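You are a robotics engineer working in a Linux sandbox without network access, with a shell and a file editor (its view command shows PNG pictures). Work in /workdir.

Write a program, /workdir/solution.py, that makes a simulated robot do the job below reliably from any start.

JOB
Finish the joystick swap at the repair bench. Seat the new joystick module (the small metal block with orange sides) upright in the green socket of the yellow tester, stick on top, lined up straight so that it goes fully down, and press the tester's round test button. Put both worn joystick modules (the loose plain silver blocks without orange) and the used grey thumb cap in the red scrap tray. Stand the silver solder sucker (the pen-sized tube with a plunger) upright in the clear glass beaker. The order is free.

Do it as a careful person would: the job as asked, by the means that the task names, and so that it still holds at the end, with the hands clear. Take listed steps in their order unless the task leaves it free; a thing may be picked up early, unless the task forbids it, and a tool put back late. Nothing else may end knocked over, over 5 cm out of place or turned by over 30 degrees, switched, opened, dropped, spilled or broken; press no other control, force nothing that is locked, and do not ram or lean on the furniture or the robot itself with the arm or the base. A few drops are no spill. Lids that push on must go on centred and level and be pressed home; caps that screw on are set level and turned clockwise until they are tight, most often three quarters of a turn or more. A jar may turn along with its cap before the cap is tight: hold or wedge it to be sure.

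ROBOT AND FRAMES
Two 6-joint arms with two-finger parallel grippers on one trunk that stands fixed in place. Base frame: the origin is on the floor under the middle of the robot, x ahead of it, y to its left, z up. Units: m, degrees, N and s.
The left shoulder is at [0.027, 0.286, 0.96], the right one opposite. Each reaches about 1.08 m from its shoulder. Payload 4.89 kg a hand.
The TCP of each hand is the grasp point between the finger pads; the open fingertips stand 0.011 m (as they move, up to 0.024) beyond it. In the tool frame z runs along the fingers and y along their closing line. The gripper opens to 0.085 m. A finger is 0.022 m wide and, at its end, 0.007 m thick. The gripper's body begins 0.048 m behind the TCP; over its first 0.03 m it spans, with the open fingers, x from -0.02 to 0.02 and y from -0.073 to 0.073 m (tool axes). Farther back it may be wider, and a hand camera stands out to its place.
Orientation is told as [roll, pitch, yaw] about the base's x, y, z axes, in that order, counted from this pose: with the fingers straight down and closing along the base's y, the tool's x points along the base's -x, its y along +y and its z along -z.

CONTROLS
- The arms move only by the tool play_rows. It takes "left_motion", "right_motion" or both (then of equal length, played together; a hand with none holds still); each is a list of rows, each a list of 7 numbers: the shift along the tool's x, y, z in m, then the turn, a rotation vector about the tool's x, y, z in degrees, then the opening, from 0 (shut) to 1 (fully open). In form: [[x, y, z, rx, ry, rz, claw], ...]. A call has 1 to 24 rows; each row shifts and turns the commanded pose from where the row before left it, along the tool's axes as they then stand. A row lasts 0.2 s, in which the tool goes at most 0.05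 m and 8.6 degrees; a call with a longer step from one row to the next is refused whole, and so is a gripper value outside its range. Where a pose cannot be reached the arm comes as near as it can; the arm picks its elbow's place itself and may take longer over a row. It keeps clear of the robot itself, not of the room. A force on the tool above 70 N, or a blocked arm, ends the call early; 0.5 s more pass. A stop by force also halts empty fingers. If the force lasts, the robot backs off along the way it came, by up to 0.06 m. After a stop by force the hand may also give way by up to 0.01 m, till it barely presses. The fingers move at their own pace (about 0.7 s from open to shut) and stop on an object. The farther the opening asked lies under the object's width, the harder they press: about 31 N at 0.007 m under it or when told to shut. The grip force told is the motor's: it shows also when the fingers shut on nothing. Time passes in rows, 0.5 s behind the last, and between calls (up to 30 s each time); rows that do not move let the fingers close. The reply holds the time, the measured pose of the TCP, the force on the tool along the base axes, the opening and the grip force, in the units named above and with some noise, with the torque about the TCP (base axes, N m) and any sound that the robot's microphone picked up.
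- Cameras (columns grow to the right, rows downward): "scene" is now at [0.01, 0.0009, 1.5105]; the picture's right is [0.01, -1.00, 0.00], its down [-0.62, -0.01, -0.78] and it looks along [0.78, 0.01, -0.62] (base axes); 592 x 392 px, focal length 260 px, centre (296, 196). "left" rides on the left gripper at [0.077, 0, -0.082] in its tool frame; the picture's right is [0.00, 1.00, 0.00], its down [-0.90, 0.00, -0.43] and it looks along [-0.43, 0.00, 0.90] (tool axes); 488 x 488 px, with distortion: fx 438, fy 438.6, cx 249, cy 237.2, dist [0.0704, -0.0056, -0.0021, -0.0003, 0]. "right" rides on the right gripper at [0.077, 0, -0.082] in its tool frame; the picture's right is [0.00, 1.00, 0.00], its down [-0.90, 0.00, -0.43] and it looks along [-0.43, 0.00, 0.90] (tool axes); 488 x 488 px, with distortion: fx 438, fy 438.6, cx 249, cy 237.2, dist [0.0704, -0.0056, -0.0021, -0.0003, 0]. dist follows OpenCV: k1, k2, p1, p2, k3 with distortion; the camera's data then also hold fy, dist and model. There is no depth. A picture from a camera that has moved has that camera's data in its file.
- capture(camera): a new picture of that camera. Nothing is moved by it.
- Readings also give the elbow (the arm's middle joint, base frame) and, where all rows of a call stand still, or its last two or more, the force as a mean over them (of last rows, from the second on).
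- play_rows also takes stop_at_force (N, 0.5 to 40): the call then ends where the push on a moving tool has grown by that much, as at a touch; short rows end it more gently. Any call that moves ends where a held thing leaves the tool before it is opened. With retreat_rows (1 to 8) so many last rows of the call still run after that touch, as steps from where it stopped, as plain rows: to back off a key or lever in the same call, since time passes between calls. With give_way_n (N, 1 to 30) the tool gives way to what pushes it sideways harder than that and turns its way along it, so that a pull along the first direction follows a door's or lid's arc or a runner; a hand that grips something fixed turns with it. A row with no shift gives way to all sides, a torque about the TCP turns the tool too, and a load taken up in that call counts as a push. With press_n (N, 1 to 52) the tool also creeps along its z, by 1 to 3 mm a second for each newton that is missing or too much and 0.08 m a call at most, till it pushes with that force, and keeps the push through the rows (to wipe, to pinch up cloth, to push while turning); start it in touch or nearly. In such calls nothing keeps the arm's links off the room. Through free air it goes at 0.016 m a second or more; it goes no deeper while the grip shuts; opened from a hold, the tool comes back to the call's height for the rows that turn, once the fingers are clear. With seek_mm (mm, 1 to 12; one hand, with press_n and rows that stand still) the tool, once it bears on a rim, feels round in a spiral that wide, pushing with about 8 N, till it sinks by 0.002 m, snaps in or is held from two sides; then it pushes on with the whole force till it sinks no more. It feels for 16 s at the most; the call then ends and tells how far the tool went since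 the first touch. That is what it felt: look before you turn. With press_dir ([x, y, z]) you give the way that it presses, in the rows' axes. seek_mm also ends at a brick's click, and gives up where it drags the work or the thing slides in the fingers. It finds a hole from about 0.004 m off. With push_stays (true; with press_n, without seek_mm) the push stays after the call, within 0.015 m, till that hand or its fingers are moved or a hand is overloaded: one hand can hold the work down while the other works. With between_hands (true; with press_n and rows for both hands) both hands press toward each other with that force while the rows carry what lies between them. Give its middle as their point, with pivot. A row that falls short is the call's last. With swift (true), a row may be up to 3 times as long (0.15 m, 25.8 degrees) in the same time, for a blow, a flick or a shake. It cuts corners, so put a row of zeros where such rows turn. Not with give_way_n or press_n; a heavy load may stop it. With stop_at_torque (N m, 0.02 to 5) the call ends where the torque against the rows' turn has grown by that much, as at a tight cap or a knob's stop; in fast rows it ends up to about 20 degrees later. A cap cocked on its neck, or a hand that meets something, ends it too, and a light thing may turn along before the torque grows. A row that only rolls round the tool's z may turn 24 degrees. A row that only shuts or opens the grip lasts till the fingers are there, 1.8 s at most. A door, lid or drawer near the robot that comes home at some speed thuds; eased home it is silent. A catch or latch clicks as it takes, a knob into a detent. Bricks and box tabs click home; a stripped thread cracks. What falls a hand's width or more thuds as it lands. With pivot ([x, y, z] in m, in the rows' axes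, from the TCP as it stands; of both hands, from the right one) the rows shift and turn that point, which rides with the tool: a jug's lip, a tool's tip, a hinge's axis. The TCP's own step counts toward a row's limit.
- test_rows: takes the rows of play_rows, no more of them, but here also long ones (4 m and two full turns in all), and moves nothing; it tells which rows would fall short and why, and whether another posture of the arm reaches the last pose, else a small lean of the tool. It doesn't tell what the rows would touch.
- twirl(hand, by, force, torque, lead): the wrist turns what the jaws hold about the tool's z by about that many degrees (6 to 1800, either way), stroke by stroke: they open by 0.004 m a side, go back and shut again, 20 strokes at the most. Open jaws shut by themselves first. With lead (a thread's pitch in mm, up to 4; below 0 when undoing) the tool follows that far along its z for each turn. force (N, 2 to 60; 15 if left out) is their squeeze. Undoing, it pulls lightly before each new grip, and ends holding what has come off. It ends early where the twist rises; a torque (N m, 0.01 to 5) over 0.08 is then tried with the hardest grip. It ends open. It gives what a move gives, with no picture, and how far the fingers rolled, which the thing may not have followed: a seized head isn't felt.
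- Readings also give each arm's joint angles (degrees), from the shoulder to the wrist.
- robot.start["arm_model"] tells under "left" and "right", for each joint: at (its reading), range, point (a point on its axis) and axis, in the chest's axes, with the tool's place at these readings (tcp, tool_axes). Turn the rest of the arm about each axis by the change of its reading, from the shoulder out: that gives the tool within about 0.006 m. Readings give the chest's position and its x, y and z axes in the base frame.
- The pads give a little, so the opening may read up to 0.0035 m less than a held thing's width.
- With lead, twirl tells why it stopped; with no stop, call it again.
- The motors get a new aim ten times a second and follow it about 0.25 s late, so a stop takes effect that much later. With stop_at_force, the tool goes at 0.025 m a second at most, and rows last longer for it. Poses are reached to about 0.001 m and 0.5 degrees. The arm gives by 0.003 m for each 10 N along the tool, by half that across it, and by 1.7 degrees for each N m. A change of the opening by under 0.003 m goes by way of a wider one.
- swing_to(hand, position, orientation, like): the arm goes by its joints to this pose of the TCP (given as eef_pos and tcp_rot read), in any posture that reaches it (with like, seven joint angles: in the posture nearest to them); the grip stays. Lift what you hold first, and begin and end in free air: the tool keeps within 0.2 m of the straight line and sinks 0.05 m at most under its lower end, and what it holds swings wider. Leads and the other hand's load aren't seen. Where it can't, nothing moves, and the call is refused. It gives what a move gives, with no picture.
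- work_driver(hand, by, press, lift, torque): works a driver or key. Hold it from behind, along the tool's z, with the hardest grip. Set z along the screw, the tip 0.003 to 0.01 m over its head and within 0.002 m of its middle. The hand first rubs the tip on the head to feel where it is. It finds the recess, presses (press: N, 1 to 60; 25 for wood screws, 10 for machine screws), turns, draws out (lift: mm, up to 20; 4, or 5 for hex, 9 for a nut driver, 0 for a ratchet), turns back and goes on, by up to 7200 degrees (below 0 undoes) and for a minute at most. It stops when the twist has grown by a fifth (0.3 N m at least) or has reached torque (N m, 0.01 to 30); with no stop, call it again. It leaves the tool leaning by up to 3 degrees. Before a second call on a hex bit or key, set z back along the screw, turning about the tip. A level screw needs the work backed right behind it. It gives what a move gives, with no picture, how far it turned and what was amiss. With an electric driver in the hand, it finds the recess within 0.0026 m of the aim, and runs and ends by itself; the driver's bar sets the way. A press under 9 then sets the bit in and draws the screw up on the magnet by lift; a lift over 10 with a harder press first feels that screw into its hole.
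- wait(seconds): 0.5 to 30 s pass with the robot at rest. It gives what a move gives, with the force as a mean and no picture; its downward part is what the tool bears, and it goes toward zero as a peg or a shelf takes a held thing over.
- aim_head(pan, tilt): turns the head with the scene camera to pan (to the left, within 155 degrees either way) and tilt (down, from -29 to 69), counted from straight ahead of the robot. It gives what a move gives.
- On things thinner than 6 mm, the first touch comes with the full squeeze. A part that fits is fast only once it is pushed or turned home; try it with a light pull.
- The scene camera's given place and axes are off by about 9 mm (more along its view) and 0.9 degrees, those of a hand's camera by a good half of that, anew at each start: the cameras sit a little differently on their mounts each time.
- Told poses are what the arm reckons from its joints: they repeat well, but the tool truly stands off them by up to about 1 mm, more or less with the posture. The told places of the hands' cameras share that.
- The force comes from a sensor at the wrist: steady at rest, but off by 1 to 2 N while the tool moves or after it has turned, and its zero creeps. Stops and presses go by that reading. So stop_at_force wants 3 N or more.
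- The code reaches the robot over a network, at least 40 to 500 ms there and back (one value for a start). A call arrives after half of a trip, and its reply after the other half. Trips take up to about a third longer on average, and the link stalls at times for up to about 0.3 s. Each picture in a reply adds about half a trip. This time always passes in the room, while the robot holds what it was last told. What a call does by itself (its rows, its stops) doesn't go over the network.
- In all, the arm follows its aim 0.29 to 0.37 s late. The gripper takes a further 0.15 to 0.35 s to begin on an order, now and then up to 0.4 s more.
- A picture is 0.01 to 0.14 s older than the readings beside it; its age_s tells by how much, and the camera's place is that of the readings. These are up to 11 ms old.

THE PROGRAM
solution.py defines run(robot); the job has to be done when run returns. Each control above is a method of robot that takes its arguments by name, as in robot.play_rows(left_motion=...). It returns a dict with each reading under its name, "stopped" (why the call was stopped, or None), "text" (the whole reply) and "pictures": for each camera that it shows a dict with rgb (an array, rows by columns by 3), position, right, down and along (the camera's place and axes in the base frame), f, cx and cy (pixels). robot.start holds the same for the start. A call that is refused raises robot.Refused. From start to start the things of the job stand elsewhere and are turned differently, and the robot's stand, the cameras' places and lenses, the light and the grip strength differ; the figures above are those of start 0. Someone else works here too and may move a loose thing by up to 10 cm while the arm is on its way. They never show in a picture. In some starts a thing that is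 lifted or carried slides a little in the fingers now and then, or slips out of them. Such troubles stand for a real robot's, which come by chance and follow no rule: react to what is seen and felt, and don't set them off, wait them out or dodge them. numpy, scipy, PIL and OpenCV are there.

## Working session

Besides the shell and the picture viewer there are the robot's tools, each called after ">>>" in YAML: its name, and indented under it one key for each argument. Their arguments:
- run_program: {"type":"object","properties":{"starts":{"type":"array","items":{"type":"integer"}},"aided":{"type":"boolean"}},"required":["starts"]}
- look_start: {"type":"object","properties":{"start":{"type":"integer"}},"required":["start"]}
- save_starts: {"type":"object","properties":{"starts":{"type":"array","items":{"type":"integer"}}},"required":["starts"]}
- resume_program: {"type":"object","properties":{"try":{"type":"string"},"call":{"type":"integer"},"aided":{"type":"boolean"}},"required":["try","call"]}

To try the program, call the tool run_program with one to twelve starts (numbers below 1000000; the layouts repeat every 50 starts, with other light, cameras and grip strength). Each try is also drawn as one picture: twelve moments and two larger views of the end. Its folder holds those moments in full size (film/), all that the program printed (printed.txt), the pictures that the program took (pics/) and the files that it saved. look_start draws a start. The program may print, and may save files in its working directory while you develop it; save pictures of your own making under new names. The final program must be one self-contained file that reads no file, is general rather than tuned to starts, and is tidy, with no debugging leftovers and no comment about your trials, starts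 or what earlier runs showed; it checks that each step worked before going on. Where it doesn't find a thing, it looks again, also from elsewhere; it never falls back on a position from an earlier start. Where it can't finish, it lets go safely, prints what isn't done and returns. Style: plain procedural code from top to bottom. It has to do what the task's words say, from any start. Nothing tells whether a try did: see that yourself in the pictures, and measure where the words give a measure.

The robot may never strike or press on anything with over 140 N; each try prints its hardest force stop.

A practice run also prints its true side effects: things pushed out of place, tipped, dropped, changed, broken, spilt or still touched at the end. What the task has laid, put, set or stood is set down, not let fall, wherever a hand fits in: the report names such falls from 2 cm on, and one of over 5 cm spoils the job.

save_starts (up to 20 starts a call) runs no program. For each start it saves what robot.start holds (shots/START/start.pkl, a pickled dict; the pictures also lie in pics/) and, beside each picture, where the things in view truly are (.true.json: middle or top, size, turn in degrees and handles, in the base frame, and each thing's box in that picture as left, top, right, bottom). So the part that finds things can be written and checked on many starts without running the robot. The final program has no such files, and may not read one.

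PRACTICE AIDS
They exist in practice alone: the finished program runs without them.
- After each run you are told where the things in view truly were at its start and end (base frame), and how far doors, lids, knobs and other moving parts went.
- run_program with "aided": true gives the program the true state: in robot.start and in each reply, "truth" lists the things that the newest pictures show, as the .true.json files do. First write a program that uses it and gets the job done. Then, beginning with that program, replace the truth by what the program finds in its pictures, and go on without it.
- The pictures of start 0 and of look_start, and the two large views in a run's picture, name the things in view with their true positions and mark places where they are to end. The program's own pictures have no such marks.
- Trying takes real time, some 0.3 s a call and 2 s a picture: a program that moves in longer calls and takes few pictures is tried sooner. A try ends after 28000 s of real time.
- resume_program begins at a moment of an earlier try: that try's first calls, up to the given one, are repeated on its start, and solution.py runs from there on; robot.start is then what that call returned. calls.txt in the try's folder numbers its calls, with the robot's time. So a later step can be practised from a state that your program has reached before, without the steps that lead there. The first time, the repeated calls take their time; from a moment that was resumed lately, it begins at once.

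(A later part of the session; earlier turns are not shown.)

```bash
cd /workdir; cat > dev/tab2.py <<'E'
import json,glob,pickle
for s in range(50):
    d=json.load(open(f'shots/{s}/pics/000_scene.true.json'))['things']
    o=[]
    for nm in ['used thumb cap','solder sucker','water beaker','scrap tray','stick drift tester']:
        for t in d:
            if t['name']==nm and 'centre' in t: o.append(f"{nm.split()[-1][:4]} {t['centre'][0]:.3f},{t['centre'][1]:.3f} y{t['yaw']:.0f}"+(f" t{t['tilt']}" if t['tilt'] else ''))
    print(s,' | '.join(o))
seen=set()
for s in range(50):
    d=json.load(open(f'shots/{s}/pics/000_scene.true.json'))['things']
    for t in d:
        k=(t['name'],str(t.get('size')))
        if k not in seen: seen.add(k); print(s,t)
E
python3 dev/tab2.py; python3 - <<'E'
import pickle,cv2,numpy as np
ims=[]
for s in [0,1,2,3,11,19]:
    d=pickle.load(open(f'/workdir/shots/{s}/start.pkl','rb'))
    ims.append(d['pictures']['scene']['rgb'][...,::-1])
cv2.imwrite('/workdir/dev/v.png',np.vstack([np.hstack(ims[:3]),np.hstack(ims[3:])]))
for s in range(0,50,5):
    d=pickle.load(open(f'/workdir/shots/{s}/start.pkl','rb'))
    print(s,d['left_eef_pos'],d['right_eef_pos'],d['chest position'],d['head pan, tilt'],d['pictures']['scene']['f'],[(d['pictures'][c]['f'],d['pictures'][c]['cx'],d['pictures'][c]['cy'],d['pictures'][c]['dist'][0]) for c in ('left','right')])
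E
```

```text
0 cap 0.640,-0.065 y18 | suck 0.858,-0.183 y-82 | beak 0.428,-0.209 y-10 | tray 0.500,-0.095 y85 | test 0.570,0.120 y-90
1 cap 0.444,0.168 y-163 | suck 0.808,-0.183 y-82 | beak 0.396,-0.017 y-150 | tray 0.571,-0.144 y-15 | test 0.520,0.120 y-90
2 cap 0.378,0.189 y152 | suck 0.808,-0.183 y-82 | beak 0.455,-0.167 y-99 | tray 0.622,-0.177 y161 | test 0.520,0.120 y-90
3 cap 0.345,0.138 y-102 | suck 0.758,-0.233 y-82 | beak 0.352,-0.104 y32 | tray 0.519,-0.174 y161 | test 0.470,0.070 y-90
4 cap 0.434,-0.016 y-18 | suck 0.808,-0.183 y-82 | beak 0.452,-0.224 y167 | tray 0.583,-0.218 y20 | test 0.520,0.120 y-90
5 cap 0.370,-0.020 y170 | suck 0.758,-0.183 y-82 | beak 0.532,-0.036 y-177 | tray 0.563,-0.210 y0 | test 0.470,0.120 y-90
6 cap 0.419,0.090 y88 | suck 0.808,-0.133 y-82 | beak 0.377,-0.157 y-22 | tray 0.561,-0.010 y146 | test 0.520,0.170 y-90
7 cap 0.401,0.265 y-27 | suck 0.758,-0.133 y-82 | beak 0.347,-0.061 y37 | tray 0.578,-0.141 y76 | test 0.470,0.170 y-90
8 cap 0.507,-0.051 y120 | suck 0.758,-0.183 y-82 | beak 0.359,-0.107 y-2 | tray 0.461,-0.210 y-87 | test 0.470,0.120 y-90
9 cap 0.498,0.171 y-128 | suck 0.808,-0.233 y-82 | beak 0.369,0.057 y-93 | tray 0.550,-0.137 y3 | test 0.520,0.070 y-90
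10 cap 0.403,0.281 y-110 | suck 0.808,-0.133 y-82 | beak 0.414,-0.136 y67 | tray 0.567,-0.107 y-101 | test 0.520,0.170 y-90
11 cap 0.387,0.252 y-138 | suck 0.808,-0.133 y-82 | beak 0.374,-0.045 y-180 | tray 0.632,-0.148 y-76 | test 0.520,0.170 y-90
12 cap 0.436,0.024 y60 | suck 0.858,-0.183 y-82 | beak 0.486,-0.221 y42 | tray 0.584,-0.079 y-104 | test 0.570,0.120 y-90
13 cap 0.386,0.055 y48 | suck 0.808,-0.233 y-82 | beak 0.449,-0.121 y82 | tray 0.418,-0.274 y-1 | test 0.520,0.070 y-90
14 cap 0.370,0.052 y155 | suck 0.808,-0.183 y-82 | beak 0.561,-0.013 y-107 | tray 0.568,-0.163 y119 | test 0.520,0.120 y-90
15 cap 0.522,0.073 y165 | suck 0.758,-0.133 y-82 | beak 0.415,-0.011 y179 | tray 0.509,-0.168 y-1 | test 0.470,0.170 y-90
16 cap 0.592,0.009 y-177 | suck 0.808,-0.233 y-82 | beak 0.383,-0.038 y18 | tray 0.571,-0.228 y26 | test 0.520,0.070 y-90
17 cap 0.559,0.000 y8 | suck 0.808,-0.183 y-82 | beak 0.434,-0.158 y72 | tray 0.577,-0.105 y75 | test 0.520,0.120 y-90
18 cap 0.387,0.165 y5 | suck 0.808,-0.133 y-82 | beak 0.481,0.018 y-144 | tray 0.625,-0.138 y145 | test 0.520,0.170 y-90
19 cap 0.490,0.058 y-106 | suck 0.858,-0.233 y-82 | beak 0.469,-0.251 y-102 | tray 0.608,-0.138 y-164 | test 0.570,0.070 y-90
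20 cap 0.573,0.163 y-8 | suck 0.858,-0.233 y-82 | beak 0.460,-0.253 y106 | tray 0.614,-0.170 y177 | test 0.570,0.070 y-90
21 cap 0.454,0.269 y19 | suck 0.808,-0.133 y-82 | beak 0.478,0.043 y-163 | tray 0.541,-0.145 y-10 | test 0.520,0.170 y-90
22 cap 0.580,-0.049 y-12 | suck 0.808,-0.183 y-82 | beak 0.413,0.018 y-110 | tray 0.627,-0.217 y-158 | test 0.520,0.120 y-90
23 cap 0.394,0.260 y115 | suck 0.758,-0.133 y-82 | beak 0.341,0.117 y-67 | tray 0.436,-0.012 y87 | test 0.470,0.170 y-90
24 cap 0.495,0.009 y-75 | suck 0.858,-0.233 y-82 | beak 0.474,-0.223 y-86 | tray 0.655,-0.257 y-14 | test 0.570,0.070 y-90
25 cap 0.531,-0.006 y93 | suck 0.758,-0.183 y-82 | beak 0.361,-0.129 y-173 | tray 0.493,-0.167 y-12 | test 0.470,0.120 y-90
26 cap 0.382,-0.120 y-167 | suck 0.758,-0.233 y-82 | beak 0.337,-0.262 y80 | tray 0.528,-0.226 y173 | test 0.470,0.070 y-90
27 cap 0.350,0.083 y106 | suck 0.808,-0.183 y-82 | beak 0.425,-0.193 y177 | tray 0.582,-0.062 y4 | test 0.520,0.120 y-90
28 cap 0.543,-0.011 y75 | suck 0.858,-0.183 y-82 | beak 0.483,-0.120 y161 | tray 0.670,-0.217 y90 | test 0.570,0.120 y-90
29 cap 0.481,0.015 y-96 | suck 0.808,-0.183 y-82 | beak 0.382,-0.130 y-146 | tray 0.536,-0.171 y-143 | test 0.520,0.120 y-90
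30 cap 0.360,0.122 y41 | suck 0.808,-0.183 y-82 | beak 0.402,-0.116 y147 | tray 0.536,-0.076 y-64 | test 0.520,0.120 y-90
31 cap 0.489,-0.012 y175 | suck 0.758,-0.183 y-82 | beak 0.332,-0.099 y156 | tray 0.576,-0.210 y117 | test 0.470,0.120 y-90
32 cap 0.579,-0.045 y-65 | suck 0.808,-0.183 y-82 | beak 0.445,-0.112 y9 | tray 0.573,-0.145 y136 | test 0.520,0.120 y-90
33 cap 0.370,0.135 y-103 | suck 0.808,-0.133 y-82 | beak 0.497,-0.186 y-84 | test 0.520,0.170 y-90
34 cap 0.494,0.199 y-142 | suck 0.858,-0.183 y-82 | beak 0.487,-0.179 y103 | tray 0.674,-0.169 y-106 | test 0.570,0.120 y-90
35 cap 0.331,0.016 y82 | suck 0.758,-0.133 y-82 | beak 0.353,0.130 y143 | tray 0.517,-0.101 y-63 | test 0.470,0.170 y-90
36 cap 0.486,0.060 y10 | suck 0.808,-0.133 y-82 | beak 0.489,-0.057 y-38 | test 0.520,0.170 y-90
37 cap 0.415,0.198 y114 | suck 0.808,-0.133 y-82 | beak 0.366,-0.007 y98 | tray 0.620,-0.121 y-77 | test 0.520,0.170 y-90
38 cap 0.360,-0.028 y91 | suck 0.808,-0.183 y-82 | beak 0.422,-0.113 y124 | tray 0.572,-0.187 y-66 | test 0.520,0.120 y-90
39 cap 0.543,-0.059 y130 | suck 0.808,-0.233 y-82 | beak 0.444,-0.156 y119 | tray 0.573,-0.191 y103 | test 0.520,0.070 y-90
40 cap 0.358,0.136 y-39 | suck 0.808,-0.233 y-82 | beak 0.375,-0.044 y-9 | tray 0.577,-0.240 y-34 | test 0.520,0.070 y-90
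41 cap 0.517,0.025 y-139 | suck 0.808,-0.133 y-82 | beak 0.393,-0.097 y-69 | tray 0.579,-0.163 y76 | test 0.520,0.170 y-90
42 cap 0.381,0.078 y-103 | suck 0.758,-0.183 y-82 | beak 0.324,-0.016 y-75 | tray 0.539,-0.200 y-70 | test 0.470,0.120 y-90
43 cap 0.448,0.168 y-170 | suck 0.758,-0.233 y-82 | beak 0.348,-0.264 y125 | tray 0.541,-0.271 y-79 | test 0.470,0.070 y-90
44 cap 0.373,-0.021 y130 | suck 0.808,-0.183 y-82 | beak 0.378,-0.209 y-55 | tray 0.576,-0.101 y-113 | test 0.520,0.120 y-90
45 cap 0.358,0.102 y128 | suck 0.808,-0.133 y-82 | beak 0.485,-0.103 y132 | tray 0.630,-0.130 y3 | test 0.520,0.170 y-90
46 cap 0.594,0.035 y-111 | suck 0.808,-0.233 y-82 | beak 0.400,-0.142 y40 | tray 0.407,-0.274 y-84 | test 0.520,0.070 y-90
47 cap 0.619,-0.080 y39 | suck 0.858,-0.183 y-82 | beak 0.532,-0.092 y122 | tray 0.517,-0.214 y92 | test 0.570,0.120 y-90
48 cap 0.383,0.131 y1 | suck 0.808,-0.183 y-82 | beak 0.404,-0.082 y109 | tray 0.594,-0.214 y-97 | test 0.520,0.120 y-90
49 cap 0.373,0.004 y-177 | suck 0.808,-0.133 y-82 | beak 0.533,0.046 y13 | tray 0.616,-0.132 y121 | test 0.520,0.170 y-90
0 {'name': 'new joystick module', 'centre': [0.496, 0.07, 0.861], 'size': [0.021, 0.016, 0.022], 'yaw': 137.0, 'tilt': 0, 'foot_top_z': [0.85, 0.872], 'box': [268, 264, 275, 273]}
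0 {'name': 'tester socket', 'top': [0.57, 0.158, 0.878], 'size': [0.022, 0.017], 'yaw': -90.0}
0 {'name': 'drift tester test button', 'centre': [0.548, 0.098, 0.88], 'handles': [[0.548, 0.098, 0.881]], 'moves': 'slides', 'axis': [0.0, 0.0, -1.0], 'now': -0.0, 'shut_open': [0.0, 0.002]}
0 {'name': 'worn joystick module', 'centre': [0.912, -0.149, 0.866], 'size': [0.021, 0.014, 0.022], 'yaw': -114.0, 'tilt': 180, 'foot_top_z': [0.855, 0.877]}
0 {'name': 'scrap tray', 'top': [0.5, -0.095, 0.852], 'size': [0.098, 0.09], 'yaw': 85.0}
0 {'name': 'worn joystick module', 'centre': [0.718, -0.082, 0.857], 'size': [0.019, 0.014, 0.022], 'yaw': -90.0, 'tilt': 90, 'foot_top_z': [0.85, 0.864]}
0 {'name': 'used thumb cap', 'centre': [0.64, -0.065, 0.859], 'size': [0.025, 0.024, 0.019], 'yaw': 18.0, 'tilt': 0, 'foot_top_z': [0.85, 0.869], 'box': [310, 230, 317, 238]}
0 {'name': 'solder sucker', 'centre': [0.858, -0.183, 0.865], 'size': [0.02, 0.151, 0.02], 'yaw': -82.0, 'tilt': 0, 'foot_top_z': [0.855, 0.875], 'box': [335, 182, 348, 207]}
0 {'name': 'water beaker', 'centre': [0.428, -0.209, 0.897], 'size': [0.075, 0.071, 0.095], 'yaw': -10.0, 'tilt': 0, 'foot_top_z': [0.85, 0.945], 'box': [356, 260, 390, 302]}
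0 {'name': 'scrap tray', 'centre': [0.5, -0.095, 0.867], 'size': [0.104, 0.096, 0.034], 'yaw': 85.0, 'tilt': 0, 'foot_top_z': [0.85, 0.884], 'box': [308, 249, 346, 285]}
0 {'name': 'stick drift tester', 'centre': [0.57, 0.12, 0.867], 'size': [0.13, 0.09, 0.035], 'yaw': -90.0, 'tilt': 0, 'foot_top_z': [0.85, 0.885], 'box': [234, 235, 278, 262]}
1 {'name': 'solder sucker plunger', 'centre': [0.698, -0.199, 0.865], 'handles': [[0.687, -0.201, 0.865]], 'moves': 'slides', 'axis': [0.99, 0.14, 0.0], 'now': -0.0, 'shut_open': [0.0, 0.036]}
1 {'name': 'solder sucker release button', 'centre': [0.753, -0.191, 0.876], 'handles': [[0.753, -0.191, 0.879]], 'moves': 'slides', 'axis': [0.0, 0.0, -1.0], 'now': -0.0, 'shut_open': [0.0, 0.002]}
1 {'name': 'joystick carton', 'centre': [0.786, -0.137, 0.866], 'size': [0.066, 0.067, 0.021], 'yaw': -92.0, 'tilt': 0, 'foot_top_z': [0.855, 0.876], 'box': [358, 162, 376, 178]}
1 {'name': 'tweezers', 'centre': [0.691, 0.132, 0.853], 'size': [0.112, 0.006, 0.007], 'yaw': -90.0, 'tilt': 0, 'foot_top_z': [0.85, 0.857], 'box': [282, 180, 310, 184]}
1 {'name': 'ring forceps', 'centre': [0.811, -0.212, 0.857], 'size': [0.025, 0.143, 0.004], 'yaw': -90.0, 'tilt': 0, 'foot_top_z': [0.855, 0.859]}
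3 {'name': 'tweezers leg', 'centre': [0.646, 0.08, 0.853], 'moves': 'turns', 'axis': [0.0, 0.0, -1.0], 'pivot': [0.643, 0.136, 0.853], 'now': -0.0, 'shut_open': [0.0, 4.0], 'box': [201, 198, 230, 205]}
3 {'name': 'pry tool', 'centre': [0.666, 0.095, 0.852], 'size': [0.12, 0.009, 0.004], 'yaw': -94.0, 'tilt': 0, 'foot_top_z': [0.85, 0.854], 'box': [194, 196, 227, 203]}
4 {'name': 'controller chassis', 'centre': [0.833, 0.0, 0.928], 'size': [0.171, 0.104, 0.03], 'yaw': -90.0, 'tilt': 37, 'foot_top_z': [0.885, 0.972], 'box': [284, 137, 325, 163]}
10 {'name': 'forceps arm', 'centre': [0.799, -0.181, 0.857], 'moves': 'turns', 'axis': [0.0, 0.0, 1.0], 'pivot': [0.841, -0.165, 0.857], 'now': 0.0, 'shut_open': [0.0, 32.0], 'box': [377, 149, 393, 171]}
15 {'name': 'long jaw clamp screw', 'centre': [0.827, 0.138, 0.92], 'handles': [[0.827, 0.138, 0.92]], 'moves': 'turns', 'axis': [0.0, 1.0, 0.0], 'pivot': [0.827, 0.138, 0.92], 'now': 1.3, 'shut_open': [0.0, 720.0]}
33 {'name': 'case screw', 'centre': [0.829, 0.287, 0.853], 'size': [0.004, 0.004, 0.01], 'yaw': 97.0, 'tilt': 97, 'foot_top_z': [0.85, 0.857]}
36 {'name': 'controller front shell', 'centre': [0.789, 0.038, 0.871], 'size': [0.166, 0.1, 0.032], 'yaw': -90.0, 'tilt': 0, 'foot_top_z': [0.855, 0.887], 'box': [252, 133, 300, 156]}
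45 {'name': 'chip puller arm', 'centre': [0.863, -0.168, 0.86], 'moves': 'turns', 'axis': [0.0, -0.05, -1.0], 'pivot': [0.906, -0.158, 0.86], 'now': -0.0, 'shut_open': [0.0, 15.0], 'box': [415, 113, 420, 131]}
0 [0.4345, 0.1895, 1.2591] [0.4233, -0.2135, 1.2452] [-0.0001, -0.0, 0.96] [0.5, 38.5] 260.5 [(438.0, 249.0, 237.2, np.float64(0.0704)), (438.0, 249.0, 237.2, np.float64(0.0704))]
5 [0.3713, 0.1128, 1.243] [0.437, -0.1845, 1.2425] [0.0002, -0.0, 0.96] [0.1, 43.5] 250.3 [(438.0, 249.0, 237.2, np.float64(0.0704)), (438.0, 249.0, 237.2, np.float64(0.0704))]
10 [0.4915, 0.2692, 1.2336] [0.5159, -0.2193, 1.1609] [0.0001, -0.0, 0.96] [11.0, 47.0] 255.0 [(438.0, 249.0, 237.2, np.float64(0.0704)), (438.0, 249.0, 237.2, np.float64(0.0704))]
15 [0.5234, 0.2008, 1.1967] [0.4361, -0.1863, 1.2426] [-0.0001, 0.0, 0.9599] [-0.5, 55.7] 256.3 [(438.0, 249.0, 237.2, np.float64(0.0704)), (438.0, 249.0, 237.2, np.float64(0.0704))]
20 [0.374, 0.1055, 1.2361] [0.5021, -0.2508, 1.1771] [0.0, -0.0, 0.96] [-5.8, 47.8] 243.4 [(438.0, 249.0, 237.2, np.float64(0.0704)), (438.0, 249.0, 237.2, np.float64(0.0704))]
25 [0.3745, 0.1008, 1.2408] [0.4871, -0.278, 1.2362] [0.0001, 0.0, 0.96] [-13.3, 52.2] 265.8 [(438.0, 249.0, 237.2, np.float64(0.0704)), (438.0, 249.0, 237.2, np.float64(0.0704))]
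30 [0.4451, 0.164, 1.2389] [0.5444, -0.3116, 1.2086] [-0.0, -0.0001, 0.9599] [9.4, 48.8] 296.2 [(438.0, 249.0, 237.2, np.float64(0.0704)), (438.0, 249.0, 237.2, np.float64(0.0704))]
35 [0.5269, 0.191, 1.2023] [0.5014, -0.2507, 1.2299] [0.0001, 0.0001, 0.9598] [-6.8, 52.2] 222.4 [(438.0, 249.0, 237.2, np.float64(0.0704)), (438.0, 249.0, 237.2, np.float64(0.0704))]
40 [0.5179, 0.2146, 1.2171] [0.5389, -0.2746, 1.1783] [-0.0001, -0.0002, 0.96] [9.4, 53.6] 279.6 [(438.0, 249.0, 237.2, np.float64(0.0704)), (438.0, 249.0, 237.2, np.float64(0.0704))]
45 [0.4508, 0.1469, 1.2225] [0.575, -0.2811, 1.1729] [-0.0001, 0.0001, 0.96] [18.0, 54.4] 252.2 [(438.0, 249.0, 237.2, np.float64(0.0704)), (438.0, 249.0, 237.2, np.float64(0.0704))]
```

View /workdir/dev/v.png

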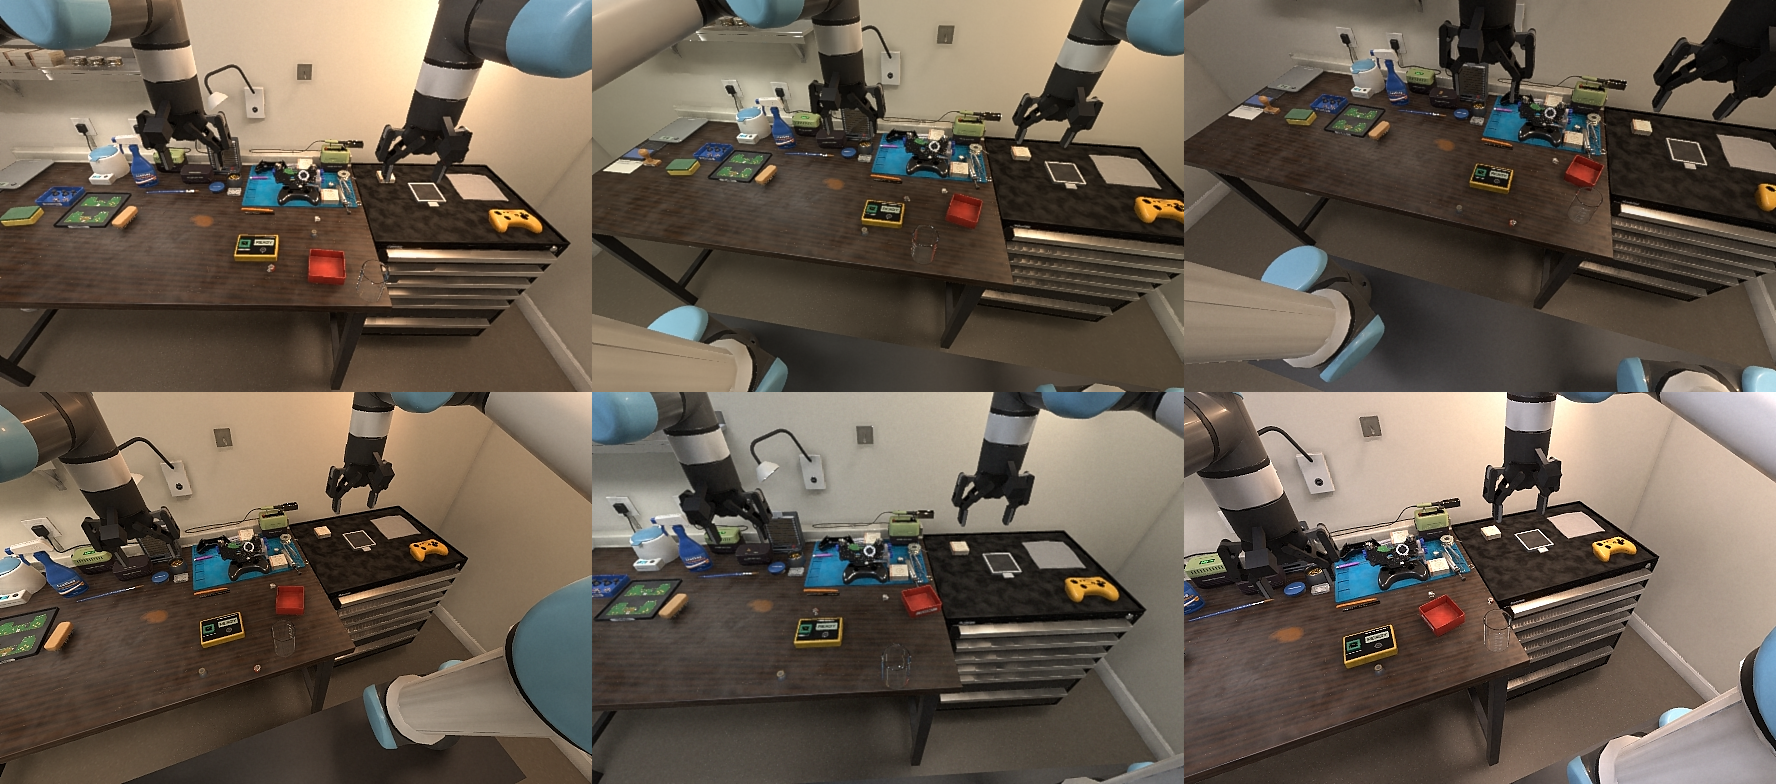

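```bash
cd /workdir; cat > dev/base0.py <<'E'
import numpy as np, cv2, pickle
from scipy.spatial.transform import Rotation as Rot
R0 = np.diag([-1.0, 1.0, -1.0])
S = {}
def ori(roll=0, pitch=0, yaw=0):
    return Rot.from_euler('xyz', [roll, pitch, yaw], degrees=True).as_matrix() @ R0
def pose(h):
    r = S['r']
    return np.array(r[h + '_eef_pos']), ori(*r[h + '_tcp_rot'])
def rows_to(p0, Ra, p1, Rb, claw, step=0.04, turn=8.0):
    rv = Rot.from_matrix(Ra.T @ Rb).as_rotvec(degrees=True)
    n = max(1, int(np.ceil(max(np.linalg.norm(p1 - p0) / step, np.linalg.norm(rv) / turn))))
    rows = []; R = Ra
    for i in range(n):
        rows.append([*map(float, R.T @ (p1 - p0) / n), *map(float, rv / n), float(claw)])
        R = R @ Rot.from_rotvec(rv / n, degrees=True).as_matrix()
    return rows
def play(h, rows, **kw):
    for i in range(0, len(rows), 24):
        S['r'] = r = S['robot'].play_rows(**{h + '_motion': rows[i:i + 24]}, **kw)
        if r['stopped']:
            print('stopped', r['stopped']); break
    return r
def move(h, p=None, R=None, claw=None, step=0.04, turn=8.0, still=0, **kw):
    p0, Ra = pose(h)
    if claw is not None: S[h] = claw
    p = p0 if p is None else np.array(p, float); R = Ra if R is None else R
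    r = play(h, rows_to(p0, Ra, p, R, S[h], step, turn) + [[0]*6+[S[h]]]*still, **kw)
    p1, R1 = pose(h)
    print('move', h, np.round(p, 4), 'err mm', np.round((p1 - p) * 1000, 1), 'deg', np.round(Rot.from_matrix(R1 @ R.T).as_rotvec(degrees=True), 2), 't', r['clock'], 'F', r[h+'_ft_force'], 'w', r[h+'_gripper_width'], r[h+'_grip_force'], 'q', r[h+'_joint angles'], list(r['pictures']))
    return r
CAMP = np.array([0.077, 0, -0.082]); CAMA = np.array([-0.4318, 0, 0.9019])
def look(h, target, dist, R):
    c = np.array(target) - dist * (R @ CAMA)
    return move(h, c - R @ CAMP, R)
def snap(h, name):
    S['r'] = r = S['robot'].capture(camera=h)
    pickle.dump(r, open(name + '.pkl', 'wb'))
    return r
def begin(robot):
    S.update(robot=robot, r=robot.start, left=1.0, right=1.0)
E
cat dev/base0.py > solution.py; cat >> solution.py <<'E'
def run(robot):
    begin(robot)
    D = ori(0, 25.58, 0)
    r = look('left', [0.57, 0.13, 0.88], 0.2, D); print(r['text']); print(r.keys())
    r = snap('left', 'tester'); print(r['text'])
    look('left', [0.57, 0.158, 0.88], 0.15, D); snap('left', 'socket')
    look('left', [0.496, 0.07, 0.861], 0.17, D); snap('left', 'new_top')
    move('left', [0.496, 0.07, 0.92], ori(0,0,0)); snap('left', 'new_obl')
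    move('left', [0.496, 0.07, 0.90], ori(0,0,-43), claw=0.5); snap('left', 'new_obl2')
    move('left', [0.496, 0.07, 0.87], ori(0,0,-43)); snap('left', 'new_obl3')
    move('left', [0.496, 0.07, 0.95], ori(0,0,-43))
    move('left', [0.43, 0.35, 1.2], ori())
    move('right', [0.62, -0.1, 1.1], ori())
    move('right', [0.64, -0.065, 0.91], ori()); snap('right', 'cap')
    move('right', [0.718, -0.082, 0.90], ori()); snap('right', 'worn1')
    move('right', [0.718, -0.082, 1.05], ori())
    look('right', [0.84, -0.16, 0.86], 0.30, D); snap('right', 'mat')
    look('right', [0.90, -0.16, 0.86], 0.22, D); snap('right', 'mat2')
    move('right', [0.912, -0.149, 0.96], ori()); snap('right', 'worn2')
    move('right', [0.82, -0.18, 0.96], ori()); snap('right', 'sucker')
    move('right', [0.6, -0.18, 1.1], ori())
    look('right', [0.44, -0.18, 0.86], 0.30, D); snap('right', 'beaker')
    move('right', [0.428, -0.209, 1.0], ori()); snap('right', 'beaker2')
E
```

```text
(no output)
```

>>> run_program:
  starts: [0]
  aided: true

```text
start 0: the program crashed; ended at 3 s after 2 calls; force stops 0; side effects: none; picture: runs/004_start0/film.png
truly, at the start (base frame, m): new joystick module middle [0.496, 0.07, 0.861], turned 137.0 degrees; tester socket top [0.57, 0.158, 0.878], turned -90.0 degrees; drift tester test button middle [0.548, 0.098, 0.88], slid to -0.0 (shut 0.0, open 0.002); worn joystick module middle [0.912, -0.149, 0.866], turned -114.0 degrees; scrap tray top [0.5, -0.095, 0.852], turned 85.0 degrees; worn joystick module middle [0.718, -0.082, 0.857], turned -90.0 degrees; used thumb cap middle [0.64, -0.065, 0.859], turned 18.0 degrees; solder sucker middle [0.858, -0.183, 0.865], turned -82.0 degrees; water beaker middle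 [0.428, -0.209, 0.897], turned -10.0 degrees; scrap tray middle [0.5, -0.095, 0.867], turned 85.0 degrees; stick drift tester middle [0.57, 0.12, 0.867], turned -90.0 degrees
truly, at the end (base frame, m): new joystick module middle [0.496, 0.07, 0.861], turned 137.0 degrees; tester socket top [0.57, 0.158, 0.878], turned -90.0 degrees; drift tester test button middle [0.548, 0.098, 0.88], slid to -0.0 (shut 0.0, open 0.002); worn joystick module middle [0.912, -0.149, 0.866], turned -114.0 degrees; scrap tray top [0.5, -0.095, 0.852], turned 85.0 degrees; worn joystick module middle [0.718, -0.082, 0.857], turned -90.0 degrees; used thumb cap middle [0.64, -0.065, 0.859], turned 18.0 degrees; solder sucker middle [0.858, -0.183, 0.865], turned -82.0 degrees; water beaker middle [0.428, -0.209, 0.897], turned -10.0 degrees; stick drift tester middle [0.57, 0.12, 0.867], turned -90.0 degrees; tweezers middle [0.741, 0.132, 0.853], turned -90.0 degrees; tweezers leg middle [0.746, 0.13, 0.853], turned to -0.0 degrees (shut 0.0, open 4.0); pry tool middle [0.766, 0.145, 0.852], turned -94.0 degrees; scrap tray middle [0.5, -0.095, 0.867], turned 85.0 degrees; controller front shell middle [0.839, -0.012, 0.871], turned -90.0 degrees; controller chassis middle [0.883, 0.0, 0.928], turned -90.0 degrees
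truly, parts that move: drift tester test button slides from 0 (shut) to 2 (open) mm: -0 at the start, -0 to -0 on the way, -0 at the end; tweezers leg turns from 0 (shut) to 4 (open) degrees: -0 at the start, -0 to -0 on the way, -0 at the end
move left [0.604  0.13   0.9728] err mm [-0.3 -0.7 -0.2] deg [-0.18  0.02 -0.21] t 2.6 F [0.7, -0.9, 0.0] w 0.0851 0.1 q [13.2, 31.9, 0.0, 71.0, 77.9, 84.2, 11.7] []
clock: 2.6
left_eef_pos: [0.6037, 0.1293, 0.9726]
left_tcp_rot: [-0.2, 25.6, -0.3]
left_ft_force: [0.7, -0.9, 0.0]
left_ft_torque: [0.11, 0.12, -0.02]
left_gripper_width: 0.0851
left_grip_force: 0.1
left_joint angles: [13.2, 31.9, 0.0, 71.0, 77.9, 84.2, 11.7]
left_elbow: [0.2771, 0.3619, 1.321]
right_eef_pos: [0.4232, -0.2136, 1.2453]
right_tcp_rot: [0.0, 0.0, -0.1]
right_ft_force: [-0.2, -0.2, -0.2]
right_ft_torque: [0.05, -0.03, -0.01]
right_gripper_width: 0.0851
right_grip_force: 0.1
right_joint angles: [10.9, -10.9, 0.0, 84.6, 73.7, 90.0, 11.0]
right_elbow: [-0.0201, -0.428, 1.3771]
left joints allow a turn about the tool's z of: [180.0, -160.0]
chest position: [-0.0001, -0.0, 0.96]
chest axes: [[1.0, -0.0001, 0.0], [0.0001, 1.0, 0.0], [0.0, 0.0, 1.0]]
head pan, tilt: [0.5, 38.5]
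dict_keys(['stopped', 'text', 'clock', 'left_eef_pos', 'left_tcp_rot', 'left_ft_force', 'left_ft_torque', 'left_gripper_width', 'left_grip_force', 'left_joint angles', 'left_elbow', 'right_eef_pos', 'right_tcp_rot', 'right_ft_force', 'right_ft_torque', 'right_gripper_width', 'right_grip_force', 'right_joint angles', 'right_elbow', "left joints allow a turn about the tool's z of", 'chest position', 'chest axes', 'head pan, tilt', 'truth', 'pictures'])
taken
Traceback (most recent call last):
  File "solution.py", line 47, in run
    look('left', [0.57, 0.158, 0.88], 0.15, D); snap('left', 'socket')
    ~~~~^^^^^^^^^^^^^^^^^^^^^^^^^^^^^^^^^^^^^^
  File "solution.py", line 35, in look
    return move(h, c - R @ CAMP, R)
  File "solution.py", line 25, in move
    p0, Ra = pose(h)
             ~~~~^^^
  File "solution.py", line 9, in pose
    return np.array(r[h + '_eef_pos']), ori(*r[h + '_tcp_rot'])
                    ~^^^^^^^^^^^^^^^^
KeyError: 'left_eef_pos'
```

```bash
cd /workdir; sed -i "s/S\['r'\] = r = S\['robot'\].capture(camera=h)/r = S['robot'].capture(camera=h); r['state'] = S['r']/" dev/base0.py solution.py
```

```text
(no output)
```

>>> run_program:
  starts: [0]
  aided: true

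```text
start 0: the program ran to its end; ended at 37 s after 33 calls; force stops 0; side effects: none; picture: runs/005_start0/film.png
truly, at the start (base frame, m): new joystick module middle [0.496, 0.07, 0.861], turned 137.0 degrees; tester socket top [0.57, 0.158, 0.878], turned -90.0 degrees; drift tester test button middle [0.548, 0.098, 0.88], slid to -0.0 (shut 0.0, open 0.002); worn joystick module middle [0.912, -0.149, 0.866], turned -114.0 degrees; scrap tray top [0.5, -0.095, 0.852], turned 85.0 degrees; worn joystick module middle [0.718, -0.082, 0.857], turned -90.0 degrees; used thumb cap middle [0.64, -0.065, 0.859], turned 18.0 degrees; solder sucker middle [0.858, -0.183, 0.865], turned -82.0 degrees; water beaker middle [0.428, -0.209, 0.897], turned -10.0 degrees; scrap tray middle [0.5, -0.095, 0.867], turned 85.0 degrees; stick drift tester middle [0.57, 0.12, 0.867], turned -90.0 degrees
truly, at the end (base frame, m): new joystick module middle [0.496, 0.07, 0.861], turned 137.0 degrees; tester socket top [0.571, 0.158, 0.878], turned -90.0 degrees; scrap tray top [0.5, -0.095, 0.852], turned 85.0 degrees; used thumb cap middle [0.64, -0.065, 0.859], turned 18.0 degrees; solder sucker middle [0.858, -0.183, 0.865], turned -82.0 degrees; water beaker middle [0.428, -0.209, 0.897], turned -10.0 degrees; scrap tray middle [0.5, -0.095, 0.867], turned 85.0 degrees; stick drift tester middle [0.571, 0.12, 0.867], turned -90.0 degrees; joystick carton middle [0.836, -0.137, 0.866], turned -92.0 degrees
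truly, parts that move: drift tester test button slides from 0 (shut) to 2 (open) mm: -0 at the start, -0 to -0 on the way, -0 at the end; tweezers leg turns from 0 (shut) to 4 (open) degrees: -0 at the start, -0 to -0 on the way, -0 at the end; solder sucker plunger slides from 0 (shut) to 36 (open) mm: -0 at the start, -0 to -0 on the way, -0 at the end; solder sucker release button slides from 0 (shut) to 2 (open) mm: -0 at the start, -0 to -0 on the way, -0 at the end; holder cradle turns from 0 (shut) to 40 (open) degrees: -0 at the start, -0 to -0 on the way, -0 at the end; short jaw clamp screw turns from 0 (shut) to 63 (open) degrees: 1.5 at the start, 1.5 to 1.5 on the way, 1.5 at the end; short holder jaw slides from 0 (shut) to 1 (open) mm: 0 at the start, 0 to 0 on the way, 0 at the end; tilt lock knob turns from 0 (shut) to 180 (open) degrees: 0 at the start, 0 to 0 on the way, 0 at the end
22.0, 89.5, 24.6] []
move left [0.496 0.07  0.9  ] err mm [ 0.7 -0.2 -0.7] deg [0.21 0.08 0.1 ] t 10.2 F [1.7, -1.5, -1.2] w 0.0428 0.1 q [24.9, 16.9, 0.0, 108.2, 124.9, 90.1, -17.9] []
move left [0.496 0.07  0.87 ] err mm [ 0.1 -0.1  1.9] deg [-0.28 -0.01  0.2 ] t 11.6 F [1.1, -1.6, 3.6] w 0.0428 0.8 q [24.8, 19.0, 0.0, 110.2, 129.3, 89.8, -18.0] []
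move left [0.496 0.07  0.95 ] err mm [-0.3 -0.4 -1.8] deg [ 0.15 -0.14 -0.3 ] t 13.2 F [0.7, -1.5, -1.2] w 0.0428 0.1 q [25.0, 13.1, 0.0, 104.8, 118.1, 90.2, -18.3] []
move left [0.43 0.35 1.2 ] err mm [-1.  -0.1 -0.9] deg [-0.2 -0.   0.1] t 16.1 F [0.2, -0.3, 0.1] w 0.0428 0.1 q [-10.3, -18.3, 0.0, 96.9, 78.5, 89.8, -10.2] []
move right [ 0.62 -0.1   1.1 ] err mm [0.2 0.1 0.6] deg [-0.1  0.1  0. ] t 18.3 F [0.3, -0.2, 0.3] w 0.0851 0.0 q [17.8, 19.2, 0.0, 73.5, 92.6, 90.1, 17.8] []
move right [ 0.64  -0.065  0.91 ] err mm [0.2 0.4 0.3] deg [-0.1  0.   0. ] t 20.1 F [0.2, 0.4, 0.7] w 0.0851 0.2 q [20.1, 30.5, 0.0, 85.8, 116.3, 90.1, 20.2] []
move right [ 0.718 -0.082  0.9  ] err mm [ 0.3 -0.2  0.7] deg [0.  0.1 0. ] t 21.9 F [-0.1, 0.0, 0.5] w 0.0851 0.1 q [16.7, 38.7, 0.0, 73.7, 112.3, 90.0, 16.8] []
move right [ 0.718 -0.082  1.05 ] err mm [-0.8 -0.4 -0.5] deg [ 0.1 -0.2 -0.1] t 23.8 F [-0.4, 0.0, -0.2] w 0.0851 0.1 q [16.7, 33.4, 0.0, 60.0, 93.7, 90.0, 16.8] []
move right [ 0.874  -0.16    1.0528] err mm [-74.   35.2  -3.1] deg [  0.39 -12.48  -0.03] t 25.4 F [0.5, -0.8, 0.7] w 0.0851 0.1 q [11.2, 62.8, 0.0, 4.1, 54.2, 87.1, 10.8] []
move right [ 0.934  -0.16    0.9728] err mm [-133.6   34.2   75.1] deg [  0.39 -12.38  -0.03] t 26.8 F [0.3, -0.5, 0.2] w 0.0851 0.0 q [11.1, 62.8, 0.0, 4.4, 54.4, 87.1, 10.8] []
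move right [ 0.912 -0.149  0.96 ] err mm [-2.5 -0.6 -0.6] deg [ 0.2 -0.2  0. ] t 28.8 F [0.3, -0.1, 0.2] w 0.0851 0.1 q [9.0, 72.3, 0.0, 1.1, 73.6, 89.9, 9.0] []
move right [ 0.82 -0.18  0.96] err mm [2.5 0.6 1.4] deg [-0.4  0.   0. ] t 30.8 F [0.2, -0.4, 0.5] w 0.0851 0.0 q [8.0, 45.1, 0.0, 53.2, 98.3, 90.4, 8.0] []
move right [ 0.6  -0.18  1.1 ] err mm [ 0.  -0.6  0.8] deg [0.2 0.  0. ] t 33.3 F [-0.2, -0.3, 0.3] w 0.0851 0.1 q [10.7, 11.5, 0.0, 83.5, 95.0, 89.8, 10.8] []
move right [ 0.474  -0.18    1.0528] err mm [0.4 0.6 0.7] deg [-0.18  0.12  0.09] t 35.0 F [0.8, -0.1, 0.0] w 0.0851 0.0 q [11.4, 10.7, 0.0, 88.6, 74.0, 85.2, 10.3] []
move right [ 0.428 -0.209  1.   ] err mm [-0.7 -0.4  0.2] deg [ 0.3  0.3 -0. ] t 36.9 F [0.3, 0.3, 0.3] w 0.0851 0.0 q [11.2, -8.7, 0.0, 119.3, 110.3, 89.7, 11.2] []
```

```bash
cd /workdir; ls -R runs/005*
```

```text
runs/005_start0:
beaker.pkl
beaker2.pkl
calls.txt
cap.pkl
film
film.png
mat.pkl
mat2.pkl
new_obl.pkl
new_obl2.pkl
new_obl3.pkl
new_top.pkl
pics
printed.txt
socket.pkl
solution.py
sucker.pkl
tester.pkl
worn1.pkl
worn2.pkl

runs/005_start0/film:
00_0s.png
01_6s.png
02_6s.png
03_12s.png
04_18s.png
05_18s.png
06_24s.png
07_24s.png
08_29s.png
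09_35s.png
10_35s.png
11_37s.png

runs/005_start0/pics:
000_left.json
000_left.png
000_right.json
000_right.png
000_scene.json
000_scene.png
002_left.json
002_left.png
004_left.json
004_left.png
007_left.json
007_left.png
009_left.json
009_left.png
011_left.json
011_left.png
014_left.json
014_left.png
020_right.json
020_right.png
022_right.json
022_right.png
026_right.json
026_right.png
028_right.json
028_right.png
030_right.json
030_right.png
033_right.json
033_right.png
037_right.json
037_right.png
039_right.json
039_right.png
```

```bash
cd /workdir; cat > dev/mont.py <<'E'
import sys,cv2,numpy as np,pickle
def load(f):
    if f.endswith('.pkl'):
        p=pickle.load(open(f,'rb'))['pictures']; return np.ascontiguousarray(list(p.values())[0]['rgb'][...,::-1])
    return cv2.imread(f)
def mont(ims,cols,out='/workdir/dev/v.png',labels=None):
    h=max(i.shape[0] for i in ims);w=max(i.shape[1] for i in ims)
    rows=(len(ims)+cols-1)//cols
    M=np.zeros((rows*h,cols*w,3),np.uint8)
    for k,i in enumerate(ims):
        M[k//cols*h:k//cols*h+i.shape[0],k%cols*w:k%cols*w+i.shape[1]]=i
        if labels: cv2.putText(M,str(labels[k]),(k%cols*w+3,k//cols*h+13),0,0.45,(0,255,255),1)
    cv2.imwrite(out,M)
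if __name__=='__main__':
    cols=int(sys.argv[1]);sc=float(sys.argv[2]);fs=sys.argv[3:]
    mont([cv2.resize(load(f),None,fx=sc,fy=sc,interpolation=cv2.INTER_CUBIC if sc>1 else cv2.INTER_AREA) for f in fs],cols,labels=[f.split('/')[-1] if 'runs' not in f else f.split('/')[1]+'/'+f.split('/')[-1] for f in fs])
E
cd runs/005_start0; python3 ../../dev/mont.py 3 1.3 tester.pkl socket.pkl new_top.pkl new_obl.pkl new_obl2.pkl new_obl3.pkl; cp ../../dev/v.png ../../dev/v1.png; python3 ../../dev/mont.py 3 1.3 cap.pkl worn1.pkl mat.pkl worn2.pkl sucker.pkl beaker.pkl; cat calls.txt | head
```

```text
1 2.6 s play_rows
2 2.8 s capture
3 4.1 s play_rows
4 4.3 s capture
5 5.9 s play_rows
6 6.1 s capture
7 7.8 s play_rows
8 8.1 s capture
9 10.2 s play_rows
10 10.4 s capture
```

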